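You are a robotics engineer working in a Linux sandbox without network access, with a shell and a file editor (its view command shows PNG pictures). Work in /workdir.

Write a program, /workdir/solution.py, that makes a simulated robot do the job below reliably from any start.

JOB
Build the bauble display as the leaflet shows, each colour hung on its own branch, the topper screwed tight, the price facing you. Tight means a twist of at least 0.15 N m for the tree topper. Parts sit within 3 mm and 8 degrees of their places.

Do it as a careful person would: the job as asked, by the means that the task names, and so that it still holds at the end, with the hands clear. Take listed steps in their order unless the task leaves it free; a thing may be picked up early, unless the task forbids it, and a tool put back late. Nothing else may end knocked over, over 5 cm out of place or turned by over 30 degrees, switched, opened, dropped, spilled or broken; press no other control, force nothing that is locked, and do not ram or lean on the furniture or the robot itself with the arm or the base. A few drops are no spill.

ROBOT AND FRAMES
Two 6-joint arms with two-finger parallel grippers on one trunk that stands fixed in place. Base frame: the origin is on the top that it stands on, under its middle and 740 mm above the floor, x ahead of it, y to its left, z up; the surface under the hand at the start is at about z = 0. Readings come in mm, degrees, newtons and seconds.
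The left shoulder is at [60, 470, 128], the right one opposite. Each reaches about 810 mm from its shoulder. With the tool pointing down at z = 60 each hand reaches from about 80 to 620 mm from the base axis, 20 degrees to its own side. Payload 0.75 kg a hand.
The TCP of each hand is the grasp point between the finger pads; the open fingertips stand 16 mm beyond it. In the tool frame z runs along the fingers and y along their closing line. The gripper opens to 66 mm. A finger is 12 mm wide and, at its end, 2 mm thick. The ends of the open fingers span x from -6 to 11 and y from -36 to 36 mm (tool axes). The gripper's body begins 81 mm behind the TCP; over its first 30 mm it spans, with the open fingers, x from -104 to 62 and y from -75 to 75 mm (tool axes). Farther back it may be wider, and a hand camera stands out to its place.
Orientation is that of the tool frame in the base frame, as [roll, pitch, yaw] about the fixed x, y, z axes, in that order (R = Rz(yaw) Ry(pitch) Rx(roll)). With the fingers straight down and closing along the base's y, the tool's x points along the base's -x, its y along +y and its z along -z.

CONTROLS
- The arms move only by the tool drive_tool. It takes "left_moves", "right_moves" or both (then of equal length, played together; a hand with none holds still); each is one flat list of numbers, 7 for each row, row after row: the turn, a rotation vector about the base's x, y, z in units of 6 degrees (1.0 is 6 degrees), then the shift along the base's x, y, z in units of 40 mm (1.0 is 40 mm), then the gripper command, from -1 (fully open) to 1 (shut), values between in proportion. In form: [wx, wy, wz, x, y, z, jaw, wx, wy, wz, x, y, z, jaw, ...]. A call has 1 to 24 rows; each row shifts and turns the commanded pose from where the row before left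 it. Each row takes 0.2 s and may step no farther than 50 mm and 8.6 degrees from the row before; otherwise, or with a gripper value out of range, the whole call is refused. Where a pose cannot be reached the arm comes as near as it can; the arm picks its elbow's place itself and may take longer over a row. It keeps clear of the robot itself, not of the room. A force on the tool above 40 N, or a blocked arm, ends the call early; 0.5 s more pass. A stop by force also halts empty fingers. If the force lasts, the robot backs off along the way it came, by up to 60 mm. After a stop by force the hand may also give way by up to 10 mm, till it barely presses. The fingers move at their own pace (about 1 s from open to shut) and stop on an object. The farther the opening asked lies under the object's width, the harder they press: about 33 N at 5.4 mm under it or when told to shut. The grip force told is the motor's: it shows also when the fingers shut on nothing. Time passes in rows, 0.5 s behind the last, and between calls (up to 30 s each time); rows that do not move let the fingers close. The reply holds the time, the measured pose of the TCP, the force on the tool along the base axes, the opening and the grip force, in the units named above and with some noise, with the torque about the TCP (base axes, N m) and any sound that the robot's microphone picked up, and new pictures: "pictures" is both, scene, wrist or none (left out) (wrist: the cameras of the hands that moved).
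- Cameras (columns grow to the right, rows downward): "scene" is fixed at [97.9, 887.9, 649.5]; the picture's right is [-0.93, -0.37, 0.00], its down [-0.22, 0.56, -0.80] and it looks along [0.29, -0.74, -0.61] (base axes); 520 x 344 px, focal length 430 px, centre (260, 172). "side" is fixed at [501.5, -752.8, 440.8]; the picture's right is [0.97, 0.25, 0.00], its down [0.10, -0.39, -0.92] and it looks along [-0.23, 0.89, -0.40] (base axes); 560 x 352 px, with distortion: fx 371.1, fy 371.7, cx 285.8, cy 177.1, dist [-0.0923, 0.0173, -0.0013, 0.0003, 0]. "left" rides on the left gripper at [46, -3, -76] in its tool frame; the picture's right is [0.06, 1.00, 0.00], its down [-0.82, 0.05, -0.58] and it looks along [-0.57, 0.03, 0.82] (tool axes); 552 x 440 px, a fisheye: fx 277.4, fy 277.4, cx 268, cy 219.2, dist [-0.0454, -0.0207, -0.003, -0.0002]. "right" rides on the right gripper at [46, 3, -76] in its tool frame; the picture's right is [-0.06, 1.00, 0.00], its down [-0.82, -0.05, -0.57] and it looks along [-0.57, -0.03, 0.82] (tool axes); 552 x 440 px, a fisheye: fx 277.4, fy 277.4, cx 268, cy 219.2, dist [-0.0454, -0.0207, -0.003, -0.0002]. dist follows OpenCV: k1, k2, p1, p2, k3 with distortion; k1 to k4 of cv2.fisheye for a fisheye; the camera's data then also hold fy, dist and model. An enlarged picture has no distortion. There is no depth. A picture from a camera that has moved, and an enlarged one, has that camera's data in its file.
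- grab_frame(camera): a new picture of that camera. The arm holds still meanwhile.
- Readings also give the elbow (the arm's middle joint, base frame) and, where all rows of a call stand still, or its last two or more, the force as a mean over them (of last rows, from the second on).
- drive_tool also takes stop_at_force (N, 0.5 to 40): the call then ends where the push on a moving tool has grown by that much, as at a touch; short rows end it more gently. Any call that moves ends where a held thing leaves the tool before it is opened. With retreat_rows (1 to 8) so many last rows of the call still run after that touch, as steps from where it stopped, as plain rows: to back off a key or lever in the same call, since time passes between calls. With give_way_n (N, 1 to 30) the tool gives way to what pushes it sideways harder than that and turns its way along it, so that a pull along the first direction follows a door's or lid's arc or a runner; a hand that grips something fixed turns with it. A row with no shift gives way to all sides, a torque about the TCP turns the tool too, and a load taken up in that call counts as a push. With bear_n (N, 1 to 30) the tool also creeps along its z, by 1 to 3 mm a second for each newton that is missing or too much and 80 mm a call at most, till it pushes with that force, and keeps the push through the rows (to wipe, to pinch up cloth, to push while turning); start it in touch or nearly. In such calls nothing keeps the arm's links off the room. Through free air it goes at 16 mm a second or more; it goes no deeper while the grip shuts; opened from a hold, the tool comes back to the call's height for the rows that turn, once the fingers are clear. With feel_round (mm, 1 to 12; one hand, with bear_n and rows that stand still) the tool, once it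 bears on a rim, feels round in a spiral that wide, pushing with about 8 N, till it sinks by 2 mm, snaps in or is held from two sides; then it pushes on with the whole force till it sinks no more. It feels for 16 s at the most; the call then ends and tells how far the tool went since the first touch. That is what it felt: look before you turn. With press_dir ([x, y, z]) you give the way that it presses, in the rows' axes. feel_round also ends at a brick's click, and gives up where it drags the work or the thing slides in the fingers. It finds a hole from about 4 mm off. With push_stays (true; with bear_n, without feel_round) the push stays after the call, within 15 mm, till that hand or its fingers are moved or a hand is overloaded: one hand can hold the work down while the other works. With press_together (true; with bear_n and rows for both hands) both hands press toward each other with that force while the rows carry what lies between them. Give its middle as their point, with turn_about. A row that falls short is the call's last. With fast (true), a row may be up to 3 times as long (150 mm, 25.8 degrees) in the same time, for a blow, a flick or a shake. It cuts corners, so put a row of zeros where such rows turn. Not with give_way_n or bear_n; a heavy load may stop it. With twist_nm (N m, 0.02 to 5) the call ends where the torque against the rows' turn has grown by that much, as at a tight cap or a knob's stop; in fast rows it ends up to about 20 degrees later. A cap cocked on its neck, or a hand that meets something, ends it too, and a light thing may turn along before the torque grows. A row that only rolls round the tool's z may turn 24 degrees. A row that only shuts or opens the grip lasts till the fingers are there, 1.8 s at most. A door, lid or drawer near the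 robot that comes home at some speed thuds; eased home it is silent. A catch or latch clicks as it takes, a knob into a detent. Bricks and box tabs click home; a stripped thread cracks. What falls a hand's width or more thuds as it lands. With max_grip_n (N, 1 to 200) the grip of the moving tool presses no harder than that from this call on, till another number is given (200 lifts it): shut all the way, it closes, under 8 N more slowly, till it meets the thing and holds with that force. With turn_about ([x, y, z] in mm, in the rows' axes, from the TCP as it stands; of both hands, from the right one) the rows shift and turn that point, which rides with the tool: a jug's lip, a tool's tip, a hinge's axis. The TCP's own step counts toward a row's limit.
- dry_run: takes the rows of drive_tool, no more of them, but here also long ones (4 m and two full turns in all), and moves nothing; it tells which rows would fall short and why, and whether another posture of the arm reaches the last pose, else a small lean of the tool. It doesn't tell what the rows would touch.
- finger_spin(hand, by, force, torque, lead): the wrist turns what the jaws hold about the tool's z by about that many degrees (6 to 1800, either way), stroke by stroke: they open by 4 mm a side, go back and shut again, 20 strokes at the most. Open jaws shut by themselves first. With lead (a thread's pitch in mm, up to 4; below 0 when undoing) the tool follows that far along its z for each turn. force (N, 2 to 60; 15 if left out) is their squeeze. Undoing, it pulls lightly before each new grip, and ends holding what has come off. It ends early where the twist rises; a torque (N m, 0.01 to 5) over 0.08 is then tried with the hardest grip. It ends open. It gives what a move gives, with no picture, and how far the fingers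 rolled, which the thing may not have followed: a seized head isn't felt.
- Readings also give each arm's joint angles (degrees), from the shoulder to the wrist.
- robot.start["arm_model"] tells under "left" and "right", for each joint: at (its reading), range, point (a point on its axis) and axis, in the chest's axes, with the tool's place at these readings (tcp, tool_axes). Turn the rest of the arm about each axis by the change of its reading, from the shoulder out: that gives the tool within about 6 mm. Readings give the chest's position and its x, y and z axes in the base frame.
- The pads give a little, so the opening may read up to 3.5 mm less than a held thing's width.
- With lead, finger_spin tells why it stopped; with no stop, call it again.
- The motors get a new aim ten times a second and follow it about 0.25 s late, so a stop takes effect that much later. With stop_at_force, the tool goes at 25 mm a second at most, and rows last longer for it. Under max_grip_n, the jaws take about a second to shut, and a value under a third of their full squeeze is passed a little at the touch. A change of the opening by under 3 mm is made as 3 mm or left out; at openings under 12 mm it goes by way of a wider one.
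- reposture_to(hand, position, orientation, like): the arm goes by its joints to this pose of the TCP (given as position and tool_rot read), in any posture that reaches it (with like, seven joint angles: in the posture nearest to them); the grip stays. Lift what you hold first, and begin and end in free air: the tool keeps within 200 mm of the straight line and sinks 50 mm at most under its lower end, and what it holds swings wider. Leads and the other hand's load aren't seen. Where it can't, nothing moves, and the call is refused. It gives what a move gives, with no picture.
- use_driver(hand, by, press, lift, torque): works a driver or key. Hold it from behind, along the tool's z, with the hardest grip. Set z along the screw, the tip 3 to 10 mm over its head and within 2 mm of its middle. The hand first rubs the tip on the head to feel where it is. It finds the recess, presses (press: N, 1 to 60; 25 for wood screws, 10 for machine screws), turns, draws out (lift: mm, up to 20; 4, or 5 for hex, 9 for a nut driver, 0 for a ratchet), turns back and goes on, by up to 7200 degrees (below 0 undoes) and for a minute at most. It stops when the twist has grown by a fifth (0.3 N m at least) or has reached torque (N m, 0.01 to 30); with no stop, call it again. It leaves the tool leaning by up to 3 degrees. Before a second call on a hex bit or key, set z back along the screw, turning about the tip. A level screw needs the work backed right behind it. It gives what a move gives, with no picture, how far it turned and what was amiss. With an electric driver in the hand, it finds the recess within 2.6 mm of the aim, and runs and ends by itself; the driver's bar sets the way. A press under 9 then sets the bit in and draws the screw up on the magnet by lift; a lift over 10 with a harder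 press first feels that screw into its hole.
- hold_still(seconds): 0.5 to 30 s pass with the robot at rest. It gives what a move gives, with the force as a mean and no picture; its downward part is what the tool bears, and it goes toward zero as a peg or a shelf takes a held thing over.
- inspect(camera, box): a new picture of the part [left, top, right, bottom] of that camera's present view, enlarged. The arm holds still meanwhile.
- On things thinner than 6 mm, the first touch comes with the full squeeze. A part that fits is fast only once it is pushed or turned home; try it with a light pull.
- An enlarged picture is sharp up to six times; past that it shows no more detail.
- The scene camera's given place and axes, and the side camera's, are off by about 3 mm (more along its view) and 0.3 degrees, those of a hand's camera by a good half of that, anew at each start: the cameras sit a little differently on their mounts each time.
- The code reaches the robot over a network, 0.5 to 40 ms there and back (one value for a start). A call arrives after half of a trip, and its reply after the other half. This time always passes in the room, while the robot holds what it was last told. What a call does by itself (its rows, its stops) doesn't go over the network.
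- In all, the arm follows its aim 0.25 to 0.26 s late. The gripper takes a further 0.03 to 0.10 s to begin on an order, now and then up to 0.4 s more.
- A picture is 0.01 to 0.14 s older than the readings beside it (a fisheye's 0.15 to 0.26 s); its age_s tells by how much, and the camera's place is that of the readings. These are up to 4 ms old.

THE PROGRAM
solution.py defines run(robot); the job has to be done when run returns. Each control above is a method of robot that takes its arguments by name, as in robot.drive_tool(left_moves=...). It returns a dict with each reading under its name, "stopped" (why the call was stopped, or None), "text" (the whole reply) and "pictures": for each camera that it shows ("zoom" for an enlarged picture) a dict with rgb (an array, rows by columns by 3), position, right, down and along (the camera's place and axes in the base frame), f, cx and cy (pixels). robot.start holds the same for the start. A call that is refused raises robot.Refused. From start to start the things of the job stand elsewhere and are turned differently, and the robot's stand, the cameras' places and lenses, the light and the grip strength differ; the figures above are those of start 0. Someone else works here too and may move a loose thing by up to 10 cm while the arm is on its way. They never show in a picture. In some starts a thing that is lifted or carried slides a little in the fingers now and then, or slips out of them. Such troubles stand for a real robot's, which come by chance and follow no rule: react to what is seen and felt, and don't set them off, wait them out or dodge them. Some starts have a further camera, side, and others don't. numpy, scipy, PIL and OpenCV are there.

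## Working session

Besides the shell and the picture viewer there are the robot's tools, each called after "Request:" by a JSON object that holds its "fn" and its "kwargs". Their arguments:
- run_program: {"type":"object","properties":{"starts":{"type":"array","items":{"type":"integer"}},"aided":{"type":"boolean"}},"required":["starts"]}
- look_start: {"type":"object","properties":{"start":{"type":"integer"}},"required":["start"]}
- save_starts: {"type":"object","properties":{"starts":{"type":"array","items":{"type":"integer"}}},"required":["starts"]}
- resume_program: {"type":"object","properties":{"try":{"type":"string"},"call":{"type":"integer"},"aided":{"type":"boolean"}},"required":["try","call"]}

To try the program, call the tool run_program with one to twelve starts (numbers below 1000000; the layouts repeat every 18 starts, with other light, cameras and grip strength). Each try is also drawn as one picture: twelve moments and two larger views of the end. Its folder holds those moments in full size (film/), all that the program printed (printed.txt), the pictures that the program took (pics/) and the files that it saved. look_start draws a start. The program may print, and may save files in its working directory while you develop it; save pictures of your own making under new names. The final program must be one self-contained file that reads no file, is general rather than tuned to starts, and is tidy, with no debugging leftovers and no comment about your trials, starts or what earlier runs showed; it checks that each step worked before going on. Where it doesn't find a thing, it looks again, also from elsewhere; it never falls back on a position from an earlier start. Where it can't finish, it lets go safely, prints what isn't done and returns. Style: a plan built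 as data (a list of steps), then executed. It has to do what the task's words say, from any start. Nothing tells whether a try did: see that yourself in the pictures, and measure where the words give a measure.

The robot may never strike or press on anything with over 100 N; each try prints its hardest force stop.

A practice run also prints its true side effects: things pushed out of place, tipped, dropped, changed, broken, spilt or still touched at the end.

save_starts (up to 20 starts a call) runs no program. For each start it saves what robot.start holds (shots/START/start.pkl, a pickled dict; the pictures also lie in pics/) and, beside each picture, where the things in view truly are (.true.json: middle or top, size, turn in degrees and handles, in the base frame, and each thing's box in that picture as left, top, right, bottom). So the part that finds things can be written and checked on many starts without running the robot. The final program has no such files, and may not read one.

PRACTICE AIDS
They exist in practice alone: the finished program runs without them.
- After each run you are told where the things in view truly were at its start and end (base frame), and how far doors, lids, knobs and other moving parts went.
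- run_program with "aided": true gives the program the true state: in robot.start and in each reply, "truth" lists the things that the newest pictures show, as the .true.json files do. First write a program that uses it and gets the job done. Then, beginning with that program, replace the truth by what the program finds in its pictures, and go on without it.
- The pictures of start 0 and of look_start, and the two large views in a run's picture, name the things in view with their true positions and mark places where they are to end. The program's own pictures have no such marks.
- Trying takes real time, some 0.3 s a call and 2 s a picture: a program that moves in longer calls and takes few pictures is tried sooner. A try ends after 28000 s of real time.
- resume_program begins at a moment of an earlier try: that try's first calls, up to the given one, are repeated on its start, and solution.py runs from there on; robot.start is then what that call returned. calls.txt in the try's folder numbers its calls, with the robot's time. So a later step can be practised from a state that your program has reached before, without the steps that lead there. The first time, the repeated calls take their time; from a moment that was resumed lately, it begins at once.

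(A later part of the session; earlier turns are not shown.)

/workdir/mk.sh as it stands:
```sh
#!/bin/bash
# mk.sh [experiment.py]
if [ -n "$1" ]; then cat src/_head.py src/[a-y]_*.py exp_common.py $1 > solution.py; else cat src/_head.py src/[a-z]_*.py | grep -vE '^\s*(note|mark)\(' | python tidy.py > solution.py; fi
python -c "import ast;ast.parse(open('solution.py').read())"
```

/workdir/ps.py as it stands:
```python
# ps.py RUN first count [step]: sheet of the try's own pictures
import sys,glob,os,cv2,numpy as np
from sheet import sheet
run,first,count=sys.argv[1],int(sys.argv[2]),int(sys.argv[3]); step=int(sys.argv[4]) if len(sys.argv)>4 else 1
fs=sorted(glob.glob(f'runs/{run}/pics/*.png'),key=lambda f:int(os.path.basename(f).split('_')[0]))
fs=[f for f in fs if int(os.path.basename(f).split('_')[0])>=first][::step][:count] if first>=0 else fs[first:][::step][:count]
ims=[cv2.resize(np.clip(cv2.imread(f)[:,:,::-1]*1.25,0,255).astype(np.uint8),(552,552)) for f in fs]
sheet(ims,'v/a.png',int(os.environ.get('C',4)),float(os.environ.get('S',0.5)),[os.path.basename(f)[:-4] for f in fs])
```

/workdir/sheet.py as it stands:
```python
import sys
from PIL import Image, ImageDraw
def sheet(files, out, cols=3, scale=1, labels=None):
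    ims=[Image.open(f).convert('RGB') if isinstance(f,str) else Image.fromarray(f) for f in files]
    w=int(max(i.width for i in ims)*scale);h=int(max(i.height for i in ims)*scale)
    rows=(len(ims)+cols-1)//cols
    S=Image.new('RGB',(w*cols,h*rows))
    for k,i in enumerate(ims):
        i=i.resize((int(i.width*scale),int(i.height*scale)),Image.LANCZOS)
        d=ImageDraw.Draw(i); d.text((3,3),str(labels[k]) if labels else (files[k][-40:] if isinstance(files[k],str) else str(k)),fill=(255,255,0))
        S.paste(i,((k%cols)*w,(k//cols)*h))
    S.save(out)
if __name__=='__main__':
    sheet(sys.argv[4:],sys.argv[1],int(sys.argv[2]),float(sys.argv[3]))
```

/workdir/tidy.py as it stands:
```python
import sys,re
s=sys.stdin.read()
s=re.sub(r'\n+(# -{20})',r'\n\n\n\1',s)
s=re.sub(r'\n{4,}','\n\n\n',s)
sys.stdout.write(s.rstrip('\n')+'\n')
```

```bash
cd /workdir && ./mk.sh && python lint.py && cp solution.py final_d.py && rm -rf src_ctx12d && cp -r src src_ctx12d && diff final_c.py final_d.py
```

```text
unused def run
unused in hides {'margin', 'eye'}
unused in cloud {'spacing'}
attrs never read set()
undefined set()
lines 2340 longest 140 over 140: 0
1540a1541,1546
> def stretched(arm, tool):
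>     """Whether the arm would be nearly straight, or too short, for a pose."""
>     q = joints_for(arm.side, tool)
>     return q is None or q[2] < 38
> 
> 
1872,1875c1878,1880
<     """Whether the left arm would be nearly straight, or too short, to bring a bauble round the far ends of the lower branches."""
<     ends = (upright(155, 16, 75, -90), upright(16, 131, 125, 180))
<     postures = [cell.left.posture(cell.base @ upright(0, 0, 0, drift) @ end @ Bauble.grips[0].tool) for end in ends for drift in (0, -5)]
<     return any(q is None or q[2] < 38 for q in postures)
---
>     """Whether the left arm would have to stretch to bring a bauble round the far ends of the lower branches."""
>     ends = [end @ Bauble.grips[0].tool for end in (upright(155, 16, 75, -90), upright(16, 131, 125, 180))]
>     return any(stretched(cell.left, cell.base @ upright(0, 0, 0, drift) @ end) for end in ends for drift in (0, -5))
2091,2095c2096,2105
< def hanging_way(branch, x, facing, in_hand):
<     """The tool's poses that bring a bauble behind the rod from the branch's free end, and those that lead out again."""
<     line = np.linspace(np.sign(x) * (branch.kind.end + 20), x, 5)
<     return ([by_rod(branch, at, facing, CLEAR) @ inverse(in_hand) for at in line],
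<             [backed(by_rod(branch, at, facing, inside(in_hand)) @ inverse(in_hand), RETREAT) for at in line[::-1]])
---
> def hanging_way(arm, branch, x, facing, in_hand):
>     """The tool's poses that bring a bauble behind the rod from the branch's free end, and those that lead out again.
> 
>     Where that end is far off, the hand points a little outward there, which spares the arm some reach.
>     """
>     end, facings = np.sign(x) * (branch.kind.end + 20), facing + np.sign(x * facing) * np.arange(0, 13, 2)
>     outer = next((way for way in facings if not stretched(arm, by_rod(branch, end, way, CLEAR) @ inverse(in_hand))), facings[-1])
>     line = np.linspace((end, outer), (x, facing), 5)
>     return ([by_rod(branch, *at, CLEAR) @ inverse(in_hand) for at in line],
>             [backed(by_rod(branch, *at, inside(in_hand)) @ inverse(in_hand), RETREAT) for at in line[::-1]])
2103c2113
<         inward, outward = hanging_way(branch, x, side + askew, in_hand)
---
>         inward, outward = hanging_way(arm, branch, x, side + askew, in_hand)
2162c2172,2178
<     thing = fetch(cell, name, lambda thing, grip: lean(thing.place) < 20 and choose_facing(cell, thing, branch, x, inverse(grip.tool))[0])
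---
> 
>     def onward(thing, grip):
>         return choose_facing(cell, thing, branch, x, inverse(grip.tool))[0]
> 
>     if not (arm.held or any(onward(thing, grip) > 1 for thing in cell.loose(name) for grip in Bauble.grips)):
>         raise Trouble("the left hand cannot get at the " + branch.name)
>     thing = fetch(cell, name, lambda thing, grip: lean(thing.place) < 20 and onward(thing, grip))
2167c2183
<     arm.travel(hanging_way(branch, x, facing, thing.in_hand)[0][0], cell.room(arm))
---
>     arm.travel(hanging_way(arm, branch, x, facing, thing.in_hand)[0][0], cell.room(arm))
2169c2185
<     for tool in hanging_way(branch, x, facing, thing.in_hand)[0][1::3]:
---
>     for tool in hanging_way(arm, branch, x, facing, thing.in_hand)[0][1::3]:
2180c2196
<     way_out = hanging_way(branch, x, facing, thing.in_hand)[1][-1]
---
>     way_out = hanging_way(arm, branch, x, facing, thing.in_hand)[1][-1]
2198c2214
<     for turned in (15, -15, 35, -35):
---
>     for turned in (15, -15, 35, -35, 50, -50):
```

Request:
{"fn": "run_program", "kwargs": {"starts": [9002,9111,9220,9330,9439,9549,9659,9768,9877,9987,10096,10205]}}

```text
start 9002: the program ran to its end; ended at 1847 s after 1316 calls; force stops 0; side effects: none; picture: runs/056_start9002/film.png
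truly, at the start (base frame, mm): marble base middle [393.0, 161.0, 141.0], turned -107.0 degrees; long sleeve middle [467.0, -25.0, 38.0], turned -104.0 degrees; longest branch middle [420.0, -227.0, 7.0], turned 10.0 degrees; hooked bauble middle [292.0, 482.0, 47.0], turned -88.0 degrees; hooked bauble middle [354.0, 424.0, 47.0], turned -88.0 degrees; hooked bauble middle [357.0, 364.0, 47.0], turned -88.0 degrees; hooked bauble middle [472.0, 489.0, 47.0], turned -88.0 degrees; short sleeve middle [185.0, 187.0, 18.0], turned -74.0 degrees; long branch middle [341.0, -160.0, 7.0], turned 0.0 degrees; hooked bauble middle [297.0, 362.0, 47.0], turned -88.0 degrees; hooked bauble middle [412.0, 486.0, 47.0], turned -88.0 degrees; short sleeve middle [261.0, 171.0, 18.0], turned -120.0 degrees; short branch middle [440.0, -108.0, 7.0], turned -2.0 degrees; hooked bauble middle [352.0, 484.0, 47.0], turned -88.0 degrees; hooked bauble middle [416.0, 367.0, 47.0], turned -88.0 degrees; short sleeve middle [267.0, 274.0, 18.0], turned -111.0 degrees
truly, at the end (base frame, mm): marble base middle [389.0, 155.0, 141.0], turned -100.0 degrees; long sleeve middle [389.0, 155.0, 68.0], turned 156.0 degrees; longest branch middle [389.0, 154.0, 112.0], turned 84.0 degrees; hooked bauble middle [396.0, 219.0, 78.0], turned -10.0 degrees; hooked bauble middle [383.0, 91.0, 78.0], turned -6.0 degrees; hooked bauble middle [402.0, 275.0, 78.0], turned -6.0 degrees; hooked bauble middle [376.0, 33.0, 78.0], turned -6.0 degrees; short sleeve middle [389.0, 155.0, 187.0], turned -144.0 degrees; long branch middle [389.0, 155.0, 162.0], turned 171.0 degrees; hooked bauble middle [293.0, 169.0, 128.0], turned -99.0 degrees; hooked bauble middle [486.0, 140.0, 128.0], turned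 -99.0 degrees; short sleeve middle [389.0, 154.0, 237.0], turned 144.0 degrees; short branch middle [389.0, 155.0, 212.0], turned 78.0 degrees; hooked bauble middle [404.0, 227.0, 178.0], turned -12.0 degrees; hooked bauble middle [375.0, 83.0, 178.0], turned -12.0 degrees; short sleeve middle [389.0, 155.0, 137.0], turned -165.0 degrees

start 9111: the program ran to its end; ended at 1748 s after 1281 calls; force stops 0; side effects: none; picture: runs/056_start9111/film.png
truly, at the start (base frame, mm): marble base middle [390.0, 156.0, 141.0], turned -105.0 degrees; long sleeve middle [487.0, 25.0, 38.0], turned -75.0 degrees; longest branch middle [263.0, -239.0, 7.0], turned 15.0 degrees; hooked bauble middle [290.0, 451.0, 47.0], turned -91.0 degrees; hooked bauble middle [349.0, 390.0, 47.0], turned -91.0 degrees; hooked bauble middle [348.0, 330.0, 47.0], turned -91.0 degrees; hooked bauble middle [470.0, 447.0, 47.0], turned -91.0 degrees; short sleeve middle [237.0, 267.0, 18.0], turned -97.0 degrees; long branch middle [362.0, -159.0, 7.0], turned -1.0 degrees; hooked bauble middle [288.0, 331.0, 47.0], turned -91.0 degrees; hooked bauble middle [410.0, 449.0, 47.0], turned -91.0 degrees; short sleeve middle [206.0, 174.0, 18.0], turned -73.0 degrees; short branch middle [315.0, -104.0, 7.0], turned -3.0 degrees; hooked bauble middle [350.0, 450.0, 47.0], turned -91.0 degrees; hooked bauble middle [408.0, 329.0, 47.0], turned -91.0 degrees; short sleeve middle [275.0, 208.0, 18.0], turned -81.0 degrees
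truly, at the end (base frame, mm): marble base middle [388.0, 149.0, 141.0], turned -97.0 degrees; long sleeve middle [388.0, 150.0, 68.0], turned -173.0 degrees; longest branch middle [388.0, 150.0, 112.0], turned 86.0 degrees; hooked bauble middle [392.0, 215.0, 78.0], turned -7.0 degrees; hooked bauble middle [383.0, 86.0, 78.0], turned -4.0 degrees; hooked bauble middle [396.0, 272.0, 78.0], turned 179.0 degrees; hooked bauble middle [379.0, 29.0, 78.0], turned -4.0 degrees; short sleeve middle [388.0, 150.0, 137.0], turned -164.0 degrees; long branch middle [388.0, 149.0, 162.0], turned 173.0 degrees; hooked bauble middle [290.0, 162.0, 128.0], turned -97.0 degrees; hooked bauble middle [485.0, 137.0, 128.0], turned -97.0 degrees; short sleeve middle [388.0, 150.0, 187.0], turned -146.0 degrees; short branch middle [388.0, 150.0, 212.0], turned -99.0 degrees; hooked bauble middle [399.0, 222.0, 178.0], turned -8.0 degrees; hooked bauble middle [376.0, 77.0, 178.0], turned -9.0 degrees; short sleeve middle [388.0, 150.0, 237.0], turned -147.0 degrees

start 9220: the program ran to its end; ended at 672 s after 497 calls; force stops 0; side effects: none; picture: runs/056_start9220/film.png
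truly, at the start (base frame, mm): marble base middle [418.0, 134.0, 141.0], turned -90.0 degrees; long sleeve middle [474.0, -37.0, 38.0], turned -120.0 degrees; longest branch middle [393.0, -240.0, 7.0], turned 2.0 degrees; hooked bauble middle [227.0, 456.0, 47.0], turned -88.0 degrees; hooked bauble middle [289.0, 398.0, 47.0], turned -88.0 degrees; hooked bauble middle [290.0, 338.0, 47.0], turned -88.0 degrees; hooked bauble middle [407.0, 461.0, 47.0], turned -88.0 degrees; short sleeve middle [152.0, 158.0, 18.0], turned -86.0 degrees; long branch middle [354.0, -176.0, 7.0], turned 6.0 degrees; hooked bauble middle [230.0, 336.0, 47.0], turned -88.0 degrees; hooked bauble middle [347.0, 460.0, 47.0], turned -88.0 degrees; short sleeve middle [289.0, 200.0, 18.0], turned -78.0 degrees; short branch middle [378.0, -109.0, 7.0], turned -5.0 degrees; hooked bauble middle [287.0, 458.0, 47.0], turned -88.0 degrees; hooked bauble middle [350.0, 340.0, 47.0], turned -88.0 degrees; short sleeve middle [405.0, 260.0, 18.0], turned -63.0 degrees
truly, at the end (base frame, mm): marble base middle [418.0, 134.0, 141.0], turned -90.0 degrees; long sleeve middle [474.0, -37.0, 38.0], turned -120.0 degrees; longest branch middle [393.0, -240.0, 7.0], turned 2.0 degrees; hooked bauble middle [227.0, 456.0, 47.0], turned -88.0 degrees; hooked bauble middle [289.0, 398.0, 47.0], turned -88.0 degrees; hooked bauble middle [290.0, 338.0, 47.0], turned -88.0 degrees; hooked bauble middle [407.0, 461.0, 47.0], turned -88.0 degrees; short sleeve middle [152.0, 158.0, 18.0], turned -86.0 degrees; long branch middle [354.0, -176.0, 7.0], turned 6.0 degrees; hooked bauble middle [230.0, 336.0, 47.0], turned -88.0 degrees; hooked bauble middle [347.0, 460.0, 47.0], turned -88.0 degrees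; short sleeve middle [289.0, 200.0, 18.0], turned -78.0 degrees; short branch middle [378.0, -109.0, 7.0], turned -5.0 degrees; hooked bauble middle [287.0, 458.0, 47.0], turned -88.0 degrees; hooked bauble middle [350.0, 340.0, 47.0], turned -88.0 degrees; short sleeve middle [405.0, 260.0, 18.0], turned -63.0 degrees
look the table over: not found: longest branch, long branch
look the table over: not found: longest branch
look the table over: not found: longest branch
Stopped: the kit cannot be made out
Not done: stand the price tag in the base, facing the robot
Not done: slide on the long sleeve
Not done: slide on the longest branch
Not done: square the base to the robot, if need be
Not done: slide on the first short sleeve
Not done: slide on the long branch, crosswise
Not done: slide on the second short sleeve
Not done: slide on the short branch
Not done: slide on the third short sleeve
Not done: slide on the shortest branch, crosswise
Not done: set the topper on the stud
Not done: screw the topper tight
Not done: hang a red bauble on the longest branch, 65 mm from the post
Not done: hang a red bauble on the longest branch, 65 mm from the post
Not done: hang a red bauble on the longest branch, 122 mm from the post
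Not done: hang a red bauble on the longest branch, 122 mm from the post
Not done: hang a gold bauble on the long branch, 98 mm from the post
Not done: hang a gold bauble on the long branch, 98 mm from the post
Not done: hang a blue bauble on the short branch, 74 mm from the post
Not done: hang a blue bauble on the short branch, 74 mm from the post
Not done: hang a pink bauble on the shortest branch, 50 mm from the post
Not done: hang a pink bauble on the shortest branch, 50 mm from the post
Not done: see that a red bauble still hangs on the longest branch, 65 mm from the post
Not done: see that a red bauble still hangs on the longest branch, 65 mm from the post
Not done: see that a red bauble still hangs on the longest branch, 122 mm from the post
Not done: see that a red bauble still hangs on the longest branch, 122 mm from the post
Not done: see that a gold bauble still hangs on the long branch, 98 mm from the post
Not done: see that a gold bauble still hangs on the long branch, 98 mm from the post
Not done: see that a blue bauble still hangs on the short branch, 74 mm from the post
Not done: see that a blue bauble still hangs on the short branch, 74 mm from the post
Not done: see that a pink bauble still hangs on the shortest branch, 50 mm from the post
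Not done: see that a pink bauble still hangs on the shortest branch, 50 mm from the post

start 9330: the program ran to its end; ended at 1829 s after 1303 calls; force stops 0; side effects: none; picture: runs/056_start9330/film.png
truly, at the start (base frame, mm): marble base middle [402.0, 157.0, 141.0], turned -81.0 degrees; long sleeve middle [486.0, 24.0, 38.0], turned -92.0 degrees; longest branch middle [389.0, -253.0, 7.0], turned 4.0 degrees; hooked bauble middle [246.0, 486.0, 47.0], turned -95.0 degrees; hooked bauble middle [300.0, 421.0, 47.0], turned -95.0 degrees; hooked bauble middle [295.0, 361.0, 47.0], turned -95.0 degrees; hooked bauble middle [426.0, 469.0, 47.0], turned -95.0 degrees; short sleeve middle [189.0, 267.0, 18.0], turned -98.0 degrees; long branch middle [282.0, -151.0, 7.0], turned -3.0 degrees; hooked bauble middle [235.0, 367.0, 47.0], turned -95.0 degrees; hooked bauble middle [366.0, 475.0, 47.0], turned -95.0 degrees; short sleeve middle [262.0, 287.0, 18.0], turned -95.0 degrees; short branch middle [365.0, -105.0, 7.0], turned 0.0 degrees; hooked bauble middle [306.0, 480.0, 47.0], turned -95.0 degrees; hooked bauble middle [354.0, 355.0, 47.0], turned -95.0 degrees; short sleeve middle [214.0, 170.0, 18.0], turned -93.0 degrees
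truly, at the end (base frame, mm): marble base middle [400.0, 158.0, 141.0], turned -84.0 degrees; long sleeve middle [400.0, 158.0, 68.0], turned 171.0 degrees; longest branch middle [399.0, 158.0, 112.0], turned 96.0 degrees; hooked bauble middle [393.0, 223.0, 78.0], turned -171.0 degrees; hooked bauble middle [406.0, 94.0, 78.0], turned 6.0 degrees; hooked bauble middle [386.0, 280.0, 78.0], turned 6.0 degrees; hooked bauble middle [412.0, 37.0, 78.0], turned 6.0 degrees; short sleeve middle [400.0, 159.0, 137.0], turned 105.0 degrees; long branch middle [400.0, 158.0, 162.0], turned -174.0 degrees; hooked bauble middle [497.0, 169.0, 128.0], turned -84.0 degrees; hooked bauble middle [302.0, 147.0, 128.0], turned -84.0 degrees; short sleeve middle [400.0, 158.0, 187.0], turned -170.0 degrees; short branch middle [400.0, 158.0, 212.0], turned 97.0 degrees; hooked bauble middle [392.0, 232.0, 178.0], turned 2.0 degrees; hooked bauble middle [408.0, 85.0, 178.0], turned 7.0 degrees; short sleeve middle [400.0, 159.0, 237.0], turned -151.0 degrees

start 9439: the program ran to its end; ended at 1958 s after 1392 calls; force stops 0; side effects: none; picture: runs/056_start9439/film.png
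truly, at the start (base frame, mm): marble base middle [366.0, 107.0, 141.0], turned -83.0 degrees; long sleeve middle [471.0, 45.0, 38.0], turned -118.0 degrees; longest branch middle [288.0, -220.0, 7.0], turned 3.0 degrees; hooked bauble middle [267.0, 468.0, 47.0], turned -91.0 degrees; hooked bauble middle [326.0, 407.0, 47.0], turned -91.0 degrees; hooked bauble middle [325.0, 347.0, 47.0], turned -91.0 degrees; hooked bauble middle [447.0, 465.0, 47.0], turned -91.0 degrees; short sleeve middle [371.0, 212.0, 18.0], turned -80.0 degrees; long branch middle [345.0, -169.0, 7.0], turned 2.0 degrees; hooked bauble middle [265.0, 348.0, 47.0], turned -91.0 degrees; hooked bauble middle [387.0, 466.0, 47.0], turned -91.0 degrees; short sleeve middle [246.0, 165.0, 18.0], turned -61.0 degrees; short branch middle [341.0, -111.0, 7.0], turned 3.0 degrees; hooked bauble middle [327.0, 467.0, 47.0], turned -91.0 degrees; hooked bauble middle [385.0, 346.0, 47.0], turned -91.0 degrees; short sleeve middle [193.0, 140.0, 18.0], turned -119.0 degrees
truly, at the end (base frame, mm): marble base middle [368.0, 108.0, 141.0], turned -85.0 degrees; long sleeve middle [368.0, 108.0, 68.0], turned -12.0 degrees; longest branch middle [368.0, 108.0, 112.0], turned 92.0 degrees; hooked bauble middle [366.0, 173.0, 78.0], turned -2.0 degrees; hooked bauble middle [370.0, 43.0, 78.0], turned 2.0 degrees; hooked bauble middle [364.0, 230.0, 78.0], turned 2.0 degrees; hooked bauble middle [372.0, -14.0, 78.0], turned 2.0 degrees; short sleeve middle [367.0, 108.0, 237.0], turned 20.0 degrees; long branch middle [368.0, 108.0, 162.0], turned -176.0 degrees; hooked bauble middle [270.0, 101.0, 128.0], turned -86.0 degrees; hooked bauble middle [466.0, 114.0, 128.0], turned -86.0 degrees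; short sleeve middle [368.0, 108.0, 187.0], turned -145.0 degrees; short branch middle [368.0, 108.0, 212.0], turned 92.0 degrees; hooked bauble middle [365.0, 182.0, 178.0], turned -2.0 degrees; hooked bauble middle [372.0, 34.0, 178.0], turned 6.0 degrees; short sleeve middle [368.0, 108.0, 137.0], turned -125.0 degrees

start 9549: the program ran to its end; ended at 1785 s after 1314 calls; force stops 0; side effects: none; picture: runs/056_start9549/film.png
truly, at the start (base frame, mm): marble base middle [356.0, 136.0, 141.0], turned -94.0 degrees; long sleeve middle [446.0, -6.0, 38.0], turned -89.0 degrees; longest branch middle [407.0, -261.0, 7.0], turned 5.0 degrees; hooked bauble middle [278.0, 467.0, 47.0], turned -94.0 degrees; hooked bauble middle [333.0, 403.0, 47.0], turned -94.0 degrees; hooked bauble middle [329.0, 343.0, 47.0], turned -94.0 degrees; hooked bauble middle [458.0, 453.0, 47.0], turned -94.0 degrees; short sleeve middle [194.0, 213.0, 18.0], turned -110.0 degrees; long branch middle [315.0, -177.0, 7.0], turned -10.0 degrees; hooked bauble middle [269.0, 347.0, 47.0], turned -94.0 degrees; hooked bauble middle [398.0, 458.0, 47.0], turned -94.0 degrees; short sleeve middle [192.0, 168.0, 18.0], turned -110.0 degrees; short branch middle [360.0, -91.0, 7.0], turned 1.0 degrees; hooked bauble middle [338.0, 462.0, 47.0], turned -94.0 degrees; hooked bauble middle [388.0, 338.0, 47.0], turned -94.0 degrees; short sleeve middle [287.0, 267.0, 18.0], turned -86.0 degrees
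truly, at the end (base frame, mm): marble base middle [356.0, 135.0, 141.0], turned -95.0 degrees; long sleeve middle [355.0, 135.0, 68.0], turned -83.0 degrees; longest branch middle [356.0, 136.0, 112.0], turned 83.0 degrees; hooked bauble middle [363.0, 198.0, 78.0], turned -9.0 degrees; hooked bauble middle [347.0, 71.0, 78.0], turned -8.0 degrees; hooked bauble middle [371.0, 255.0, 78.0], turned -7.0 degrees; hooked bauble middle [340.0, 14.0, 78.0], turned -7.0 degrees; short sleeve middle [355.0, 136.0, 137.0], turned -75.0 degrees; long branch middle [356.0, 136.0, 162.0], turned 175.0 degrees; hooked bauble middle [453.0, 127.0, 128.0], turned -94.0 degrees; hooked bauble middle [258.0, 144.0, 128.0], turned -95.0 degrees; short sleeve middle [356.0, 135.0, 237.0], turned -165.0 degrees; short branch middle [356.0, 135.0, 212.0], turned -96.0 degrees; hooked bauble middle [348.0, 63.0, 178.0], turned -6.0 degrees; hooked bauble middle [364.0, 209.0, 178.0], turned -6.0 degrees; short sleeve middle [355.0, 135.0, 187.0], turned -172.0 degrees
see that a pink bauble still hangs on the shortest branch, 50 mm from the post: the pink bauble does not hang on the shortest branch
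see that a pink bauble still hangs on the shortest branch, 50 mm from the post: the pink bauble does not hang on the shortest branch
see that a pink bauble still hangs on the shortest branch, 50 mm from the post: the pink bauble does not hang on the shortest branch
see that a pink bauble still hangs on the shortest branch, 50 mm from the post: the pink bauble does not hang on the shortest branch
see that a pink bauble still hangs on the shortest branch, 50 mm from the post: the pink bauble does not hang on the shortest branch
see that a pink bauble still hangs on the shortest branch, 50 mm from the post: the pink bauble does not hang on the shortest branch
Stopped: it has gone wrong too often
Not done: see that a pink bauble still hangs on the shortest branch, 50 mm from the post

start 9659: the program ran to its end; ended at 1748 s after 1244 calls; force stops 0; side effects: none; picture: runs/056_start9659/film.png
truly, at the start (base frame, mm): marble base middle [350.0, 154.0, 141.0], turned -104.0 degrees; long sleeve middle [442.0, 31.0, 38.0], turned -97.0 degrees; longest branch middle [278.0, -204.0, 7.0], turned 2.0 degrees; hooked bauble middle [232.0, 492.0, 47.0], turned -91.0 degrees; hooked bauble middle [290.0, 431.0, 47.0], turned -91.0 degrees; hooked bauble middle [288.0, 371.0, 47.0], turned -91.0 degrees; hooked bauble middle [411.0, 487.0, 47.0], turned -91.0 degrees; short sleeve middle [202.0, 145.0, 18.0], turned -81.0 degrees; long branch middle [348.0, -158.0, 7.0], turned 0.0 degrees; hooked bauble middle [228.0, 372.0, 47.0], turned -91.0 degrees; hooked bauble middle [352.0, 489.0, 47.0], turned -91.0 degrees; short sleeve middle [210.0, 93.0, 18.0], turned -115.0 degrees; short branch middle [364.0, -93.0, 7.0], turned -1.0 degrees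; hooked bauble middle [292.0, 491.0, 47.0], turned -91.0 degrees; hooked bauble middle [348.0, 369.0, 47.0], turned -91.0 degrees; short sleeve middle [232.0, 272.0, 18.0], turned -126.0 degrees
truly, at the end (base frame, mm): marble base middle [343.0, 150.0, 141.0], turned -135.0 degrees; long sleeve middle [344.0, 149.0, 68.0], turned 102.0 degrees; longest branch middle [344.0, 149.0, 112.0], turned 45.0 degrees; hooked bauble middle [390.0, 195.0, 78.0], turned -47.0 degrees; hooked bauble middle [298.0, 104.0, 78.0], turned -44.0 degrees; hooked bauble middle [430.0, 236.0, 78.0], turned -45.0 degrees; hooked bauble middle [258.0, 64.0, 78.0], turned -45.0 degrees; short sleeve middle [343.0, 150.0, 187.0], turned -168.0 degrees; long branch middle [343.0, 150.0, 162.0], turned 135.0 degrees; hooked bauble middle [274.0, 219.0, 128.0], turned -135.0 degrees; hooked bauble middle [412.0, 80.0, 128.0], turned -135.0 degrees; short sleeve middle [343.0, 150.0, 237.0], turned -164.0 degrees; short branch middle [343.0, 150.0, 212.0], turned -137.0 degrees; hooked bauble middle [288.0, 99.0, 178.0], turned -47.0 degrees; hooked bauble middle [398.0, 199.0, 178.0], turned -47.0 degrees; short sleeve middle [344.0, 150.0, 137.0], turned 87.0 degrees

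start 9768: the program ran to its end; ended at 1805 s after 1300 calls; force stops 0; side effects: none; picture: runs/056_start9768/film.png
truly, at the start (base frame, mm): marble base middle [406.0, 134.0, 141.0], turned -90.0 degrees; long sleeve middle [496.0, -16.0, 38.0], turned -103.0 degrees; longest branch middle [479.0, -240.0, 7.0], turned -6.0 degrees; hooked bauble middle [276.0, 478.0, 47.0], turned -97.0 degrees; hooked bauble middle [328.0, 411.0, 47.0], turned -97.0 degrees; hooked bauble middle [320.0, 351.0, 47.0], turned -97.0 degrees; hooked bauble middle [454.0, 456.0, 47.0], turned -97.0 degrees; short sleeve middle [236.0, 263.0, 18.0], turned -82.0 degrees; long branch middle [426.0, -165.0, 7.0], turned 10.0 degrees; hooked bauble middle [261.0, 359.0, 47.0], turned -97.0 degrees; hooked bauble middle [395.0, 463.0, 47.0], turned -97.0 degrees; short sleeve middle [277.0, 218.0, 18.0], turned -85.0 degrees; short branch middle [403.0, -95.0, 7.0], turned 2.0 degrees; hooked bauble middle [335.0, 470.0, 47.0], turned -97.0 degrees; hooked bauble middle [380.0, 344.0, 47.0], turned -97.0 degrees; short sleeve middle [387.0, 268.0, 18.0], turned -101.0 degrees
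truly, at the end (base frame, mm): marble base middle [407.0, 134.0, 141.0], turned -91.0 degrees; long sleeve middle [407.0, 134.0, 68.0], turned -75.0 degrees; longest branch middle [407.0, 134.0, 112.0], turned 89.0 degrees; hooked bauble middle [406.0, 69.0, 78.0], turned -1.0 degrees; hooked bauble middle [408.0, 199.0, 78.0], turned -1.0 degrees; hooked bauble middle [405.0, 12.0, 78.0], turned -1.0 degrees; hooked bauble middle [410.0, 256.0, 78.0], turned -1.0 degrees; short sleeve middle [407.0, 134.0, 137.0], turned -164.0 degrees; long branch middle [407.0, 134.0, 162.0], turned 179.0 degrees; hooked bauble middle [309.0, 135.0, 128.0], turned -91.0 degrees; hooked bauble middle [505.0, 133.0, 128.0], turned -90.0 degrees; short sleeve middle [407.0, 134.0, 187.0], turned -167.0 degrees; short branch middle [407.0, 134.0, 212.0], turned 87.0 degrees; hooked bauble middle [411.0, 209.0, 178.0], turned -3.0 degrees; hooked bauble middle [403.0, 60.0, 178.0], turned -3.0 degrees; short sleeve middle [408.0, 134.0, 237.0], turned -173.0 degrees
hang a red bauble on the longest branch, 65 mm from the post: the red bauble does not sit well in the left hand

start 9877: the program ran to its end; ended at 1753 s after 1249 calls; force stops 0; side effects: none; picture: runs/056_start9877/film.png
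truly, at the start (base frame, mm): marble base middle [406.0, 141.0, 141.0], turned -72.0 degrees; long sleeve middle [428.0, 24.0, 38.0], turned -89.0 degrees; longest branch middle [305.0, -213.0, 7.0], turned 5.0 degrees; hooked bauble middle [309.0, 472.0, 47.0], turned -94.0 degrees; hooked bauble middle [365.0, 409.0, 47.0], turned -94.0 degrees; hooked bauble middle [362.0, 349.0, 47.0], turned -94.0 degrees; hooked bauble middle [489.0, 461.0, 47.0], turned -94.0 degrees; short sleeve middle [176.0, 220.0, 18.0], turned -85.0 degrees; long branch middle [381.0, -150.0, 7.0], turned 3.0 degrees; hooked bauble middle [302.0, 352.0, 47.0], turned -94.0 degrees; hooked bauble middle [429.0, 465.0, 47.0], turned -94.0 degrees; short sleeve middle [286.0, 179.0, 18.0], turned -94.0 degrees; short branch middle [343.0, -100.0, 7.0], turned -1.0 degrees; hooked bauble middle [369.0, 469.0, 47.0], turned -94.0 degrees; hooked bauble middle [422.0, 345.0, 47.0], turned -94.0 degrees; short sleeve middle [344.0, 279.0, 18.0], turned -126.0 degrees
truly, at the end (base frame, mm): marble base middle [412.0, 141.0, 141.0], turned -84.0 degrees; long sleeve middle [413.0, 141.0, 68.0], turned -160.0 degrees; longest branch middle [412.0, 141.0, 112.0], turned 93.0 degrees; hooked bauble middle [409.0, 206.0, 78.0], turned 3.0 degrees; hooked bauble middle [415.0, 76.0, 78.0], turned 2.0 degrees; hooked bauble middle [407.0, 263.0, 78.0], turned 3.0 degrees; hooked bauble middle [418.0, 20.0, 78.0], turned 3.0 degrees; short sleeve middle [412.0, 142.0, 137.0], turned 42.0 degrees; long branch middle [412.0, 141.0, 162.0], turned -174.0 degrees; hooked bauble middle [315.0, 132.0, 128.0], turned -84.0 degrees; hooked bauble middle [510.0, 151.0, 128.0], turned -84.0 degrees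; short sleeve middle [412.0, 141.0, 237.0], turned -134.0 degrees; short branch middle [412.0, 141.0, 212.0], turned -86.0 degrees; hooked bauble middle [417.0, 68.0, 178.0], turned 8.0 degrees; hooked bauble middle [407.0, 216.0, 178.0], turned 4.0 degrees; short sleeve middle [412.0, 142.0, 187.0], turned 163.0 degrees

start 9987: the program ran to its end; ended at 1737 s after 1265 calls; force stops 0; side effects: none; picture: runs/056_start9987/film.png
truly, at the start (base frame, mm): marble base middle [388.0, 99.0, 141.0], turned -90.0 degrees; long sleeve middle [467.0, -32.0, 38.0], turned -83.0 degrees; longest branch middle [249.0, -224.0, 7.0], turned -1.0 degrees; hooked bauble middle [232.0, 459.0, 47.0], turned -86.0 degrees; hooked bauble middle [296.0, 404.0, 47.0], turned -86.0 degrees; hooked bauble middle [301.0, 344.0, 47.0], turned -86.0 degrees; hooked bauble middle [412.0, 473.0, 47.0], turned -86.0 degrees; short sleeve middle [216.0, 167.0, 18.0], turned -93.0 degrees; long branch middle [384.0, -171.0, 7.0], turned 4.0 degrees; hooked bauble middle [241.0, 340.0, 47.0], turned -86.0 degrees; hooked bauble middle [352.0, 468.0, 47.0], turned -86.0 degrees; short sleeve middle [284.0, 228.0, 18.0], turned -53.0 degrees; short branch middle [297.0, -114.0, 7.0], turned -4.0 degrees; hooked bauble middle [292.0, 464.0, 47.0], turned -86.0 degrees; hooked bauble middle [361.0, 349.0, 47.0], turned -86.0 degrees; short sleeve middle [420.0, 210.0, 18.0], turned -60.0 degrees
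truly, at the end (base frame, mm): marble base middle [388.0, 99.0, 141.0], turned -91.0 degrees; long sleeve middle [388.0, 99.0, 68.0], turned -168.0 degrees; longest branch middle [388.0, 99.0, 112.0], turned 89.0 degrees; hooked bauble middle [389.0, 162.0, 78.0], turned -3.0 degrees; hooked bauble middle [388.0, 34.0, 78.0], turned 3.0 degrees; hooked bauble middle [389.0, 221.0, 78.0], turned 0.0 degrees; hooked bauble middle [387.0, -23.0, 78.0], turned 0.0 degrees; short sleeve middle [389.0, 99.0, 187.0], turned -168.0 degrees; long branch middle [389.0, 99.0, 162.0], turned 178.0 degrees; hooked bauble middle [290.0, 101.0, 128.0], turned -91.0 degrees; hooked bauble middle [486.0, 96.0, 128.0], turned -92.0 degrees; short sleeve middle [389.0, 99.0, 137.0], turned -111.0 degrees; short branch middle [388.0, 99.0, 212.0], turned 88.0 degrees; hooked bauble middle [385.0, 25.0, 178.0], turned 2.0 degrees; hooked bauble middle [392.0, 172.0, 178.0], turned -3.0 degrees; short sleeve middle [389.0, 99.0, 237.0], turned 21.0 degrees

start 10096: the program ran to its end; ended at 1887 s after 1344 calls; force stops 0; side effects: none; picture: runs/056_start10096/film.png
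truly, at the start (base frame, mm): marble base middle [375.0, 151.0, 141.0], turned -128.0 degrees; long sleeve middle [446.0, -4.0, 38.0], turned -103.0 degrees; longest branch middle [383.0, -237.0, 7.0], turned -7.0 degrees; hooked bauble middle [228.0, 487.0, 47.0], turned -97.0 degrees; hooked bauble middle [280.0, 420.0, 47.0], turned -97.0 degrees; hooked bauble middle [272.0, 360.0, 47.0], turned -97.0 degrees; hooked bauble middle [407.0, 464.0, 47.0], turned -97.0 degrees; short sleeve middle [224.0, 257.0, 18.0], turned -110.0 degrees; long branch middle [372.0, -169.0, 7.0], turned -5.0 degrees; hooked bauble middle [213.0, 368.0, 47.0], turned -97.0 degrees; hooked bauble middle [347.0, 472.0, 47.0], turned -97.0 degrees; short sleeve middle [360.0, 276.0, 18.0], turned -94.0 degrees; short branch middle [345.0, -109.0, 7.0], turned 1.0 degrees; hooked bauble middle [288.0, 479.0, 47.0], turned -97.0 degrees; hooked bauble middle [332.0, 353.0, 47.0], turned -97.0 degrees; short sleeve middle [216.0, 139.0, 18.0], turned -65.0 degrees
truly, at the end (base frame, mm): marble base middle [364.0, 142.0, 141.0], turned -113.0 degrees; long sleeve middle [364.0, 142.0, 68.0], turned 154.0 degrees; longest branch middle [364.0, 142.0, 112.0], turned 71.0 degrees; hooked bauble middle [385.0, 204.0, 78.0], turned -23.0 degrees; hooked bauble middle [343.0, 82.0, 78.0], turned -19.0 degrees; hooked bauble middle [404.0, 258.0, 78.0], turned -19.0 degrees; hooked bauble middle [324.0, 27.0, 78.0], turned -19.0 degrees; short sleeve middle [363.0, 143.0, 137.0], turned 159.0 degrees; long branch middle [364.0, 142.0, 162.0], turned 157.0 degrees; hooked bauble middle [454.0, 104.0, 128.0], turned -113.0 degrees; hooked bauble middle [274.0, 180.0, 128.0], turned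 -113.0 degrees; short sleeve middle [364.0, 143.0, 187.0], turned -168.0 degrees; short branch middle [364.0, 142.0, 212.0], turned 67.0 degrees; hooked bauble middle [393.0, 210.0, 178.0], turned -24.0 degrees; hooked bauble middle [334.0, 74.0, 178.0], turned -23.0 degrees; short sleeve middle [364.0, 142.0, 237.0], turned -107.0 degrees

start 10205: the program ran to its end; ended at 1847 s after 1316 calls; force stops 1, the hardest at 40 N; side effects: none; picture: runs/056_start10205/film.png
truly, at the start (base frame, mm): marble base middle [386.0, 141.0, 141.0], turned -93.0 degrees; long sleeve middle [489.0, 15.0, 38.0], turned -98.0 degrees; longest branch middle [384.0, -253.0, 7.0], turned -8.0 degrees; hooked bauble middle [229.0, 456.0, 47.0], turned -81.0 degrees; hooked bauble middle [298.0, 406.0, 47.0], turned -81.0 degrees; hooked bauble middle [307.0, 347.0, 47.0], turned -81.0 degrees; hooked bauble middle [407.0, 484.0, 47.0], turned -81.0 degrees; short sleeve middle [187.0, 199.0, 18.0], turned -76.0 degrees; long branch middle [297.0, -154.0, 7.0], turned -5.0 degrees; hooked bauble middle [248.0, 337.0, 47.0], turned -81.0 degrees; hooked bauble middle [347.0, 475.0, 47.0], turned -81.0 degrees; short sleeve middle [268.0, 192.0, 18.0], turned -124.0 degrees; short branch middle [354.0, -105.0, 7.0], turned 0.0 degrees; hooked bauble middle [288.0, 465.0, 47.0], turned -81.0 degrees; hooked bauble middle [367.0, 356.0, 47.0], turned -81.0 degrees; short sleeve middle [254.0, 268.0, 18.0], turned -68.0 degrees
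truly, at the end (base frame, mm): marble base middle [389.0, 143.0, 141.0], turned -93.0 degrees; long sleeve middle [389.0, 143.0, 68.0], turned -140.0 degrees; longest branch middle [389.0, 143.0, 112.0], turned 87.0 degrees; hooked bauble middle [385.0, 80.0, 78.0], turned -1.0 degrees; hooked bauble middle [392.0, 209.0, 78.0], turned -6.0 degrees; hooked bauble middle [382.0, 22.0, 78.0], turned -3.0 degrees; hooked bauble middle [395.0, 266.0, 78.0], turned -3.0 degrees; short sleeve middle [389.0, 143.0, 187.0], turned -133.0 degrees; long branch middle [389.0, 143.0, 162.0], turned 177.0 degrees; hooked bauble middle [486.0, 138.0, 128.0], turned -93.0 degrees; hooked bauble middle [292.0, 149.0, 128.0], turned -93.0 degrees; short sleeve middle [389.0, 143.0, 237.0], turned 179.0 degrees; short branch middle [389.0, 143.0, 212.0], turned -95.0 degrees; hooked bauble middle [382.0, 69.0, 178.0], turned -1.0 degrees; hooked bauble middle [396.0, 217.0, 178.0], turned -6.0 degrees; short sleeve middle [389.0, 143.0, 137.0], turned -89.0 degrees
slide on the long sleeve: the long sleeve sticks on the post
slide on the long sleeve: the long sleeve does not sit well in the left hand
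```

```bash
cd /workdir; ls runs/056_start9220/pics | grep png | sort -n | head -28 | tr '\n' ' '; C=4 S=0.6 python ps.py 056_start9220 40 12 1
```

```text
000_left.png 000_right.png 000_scene.png 000_side.png 003_scene.png 006_zoom.png 010_zoom.png 013_zoom.png 017_zoom.png 021_zoom.png 024_zoom.png 028_zoom.png 032_zoom.png 035_zoom.png 039_zoom.png 043_zoom.png 046_zoom.png 050_zoom.png 053_zoom.png 057_zoom.png 062_zoom.png 066_zoom.png 069_zoom.png 073_zoom.png 076_zoom.png 080_zoom.png 085_zoom.png 089_zoom.png 
```

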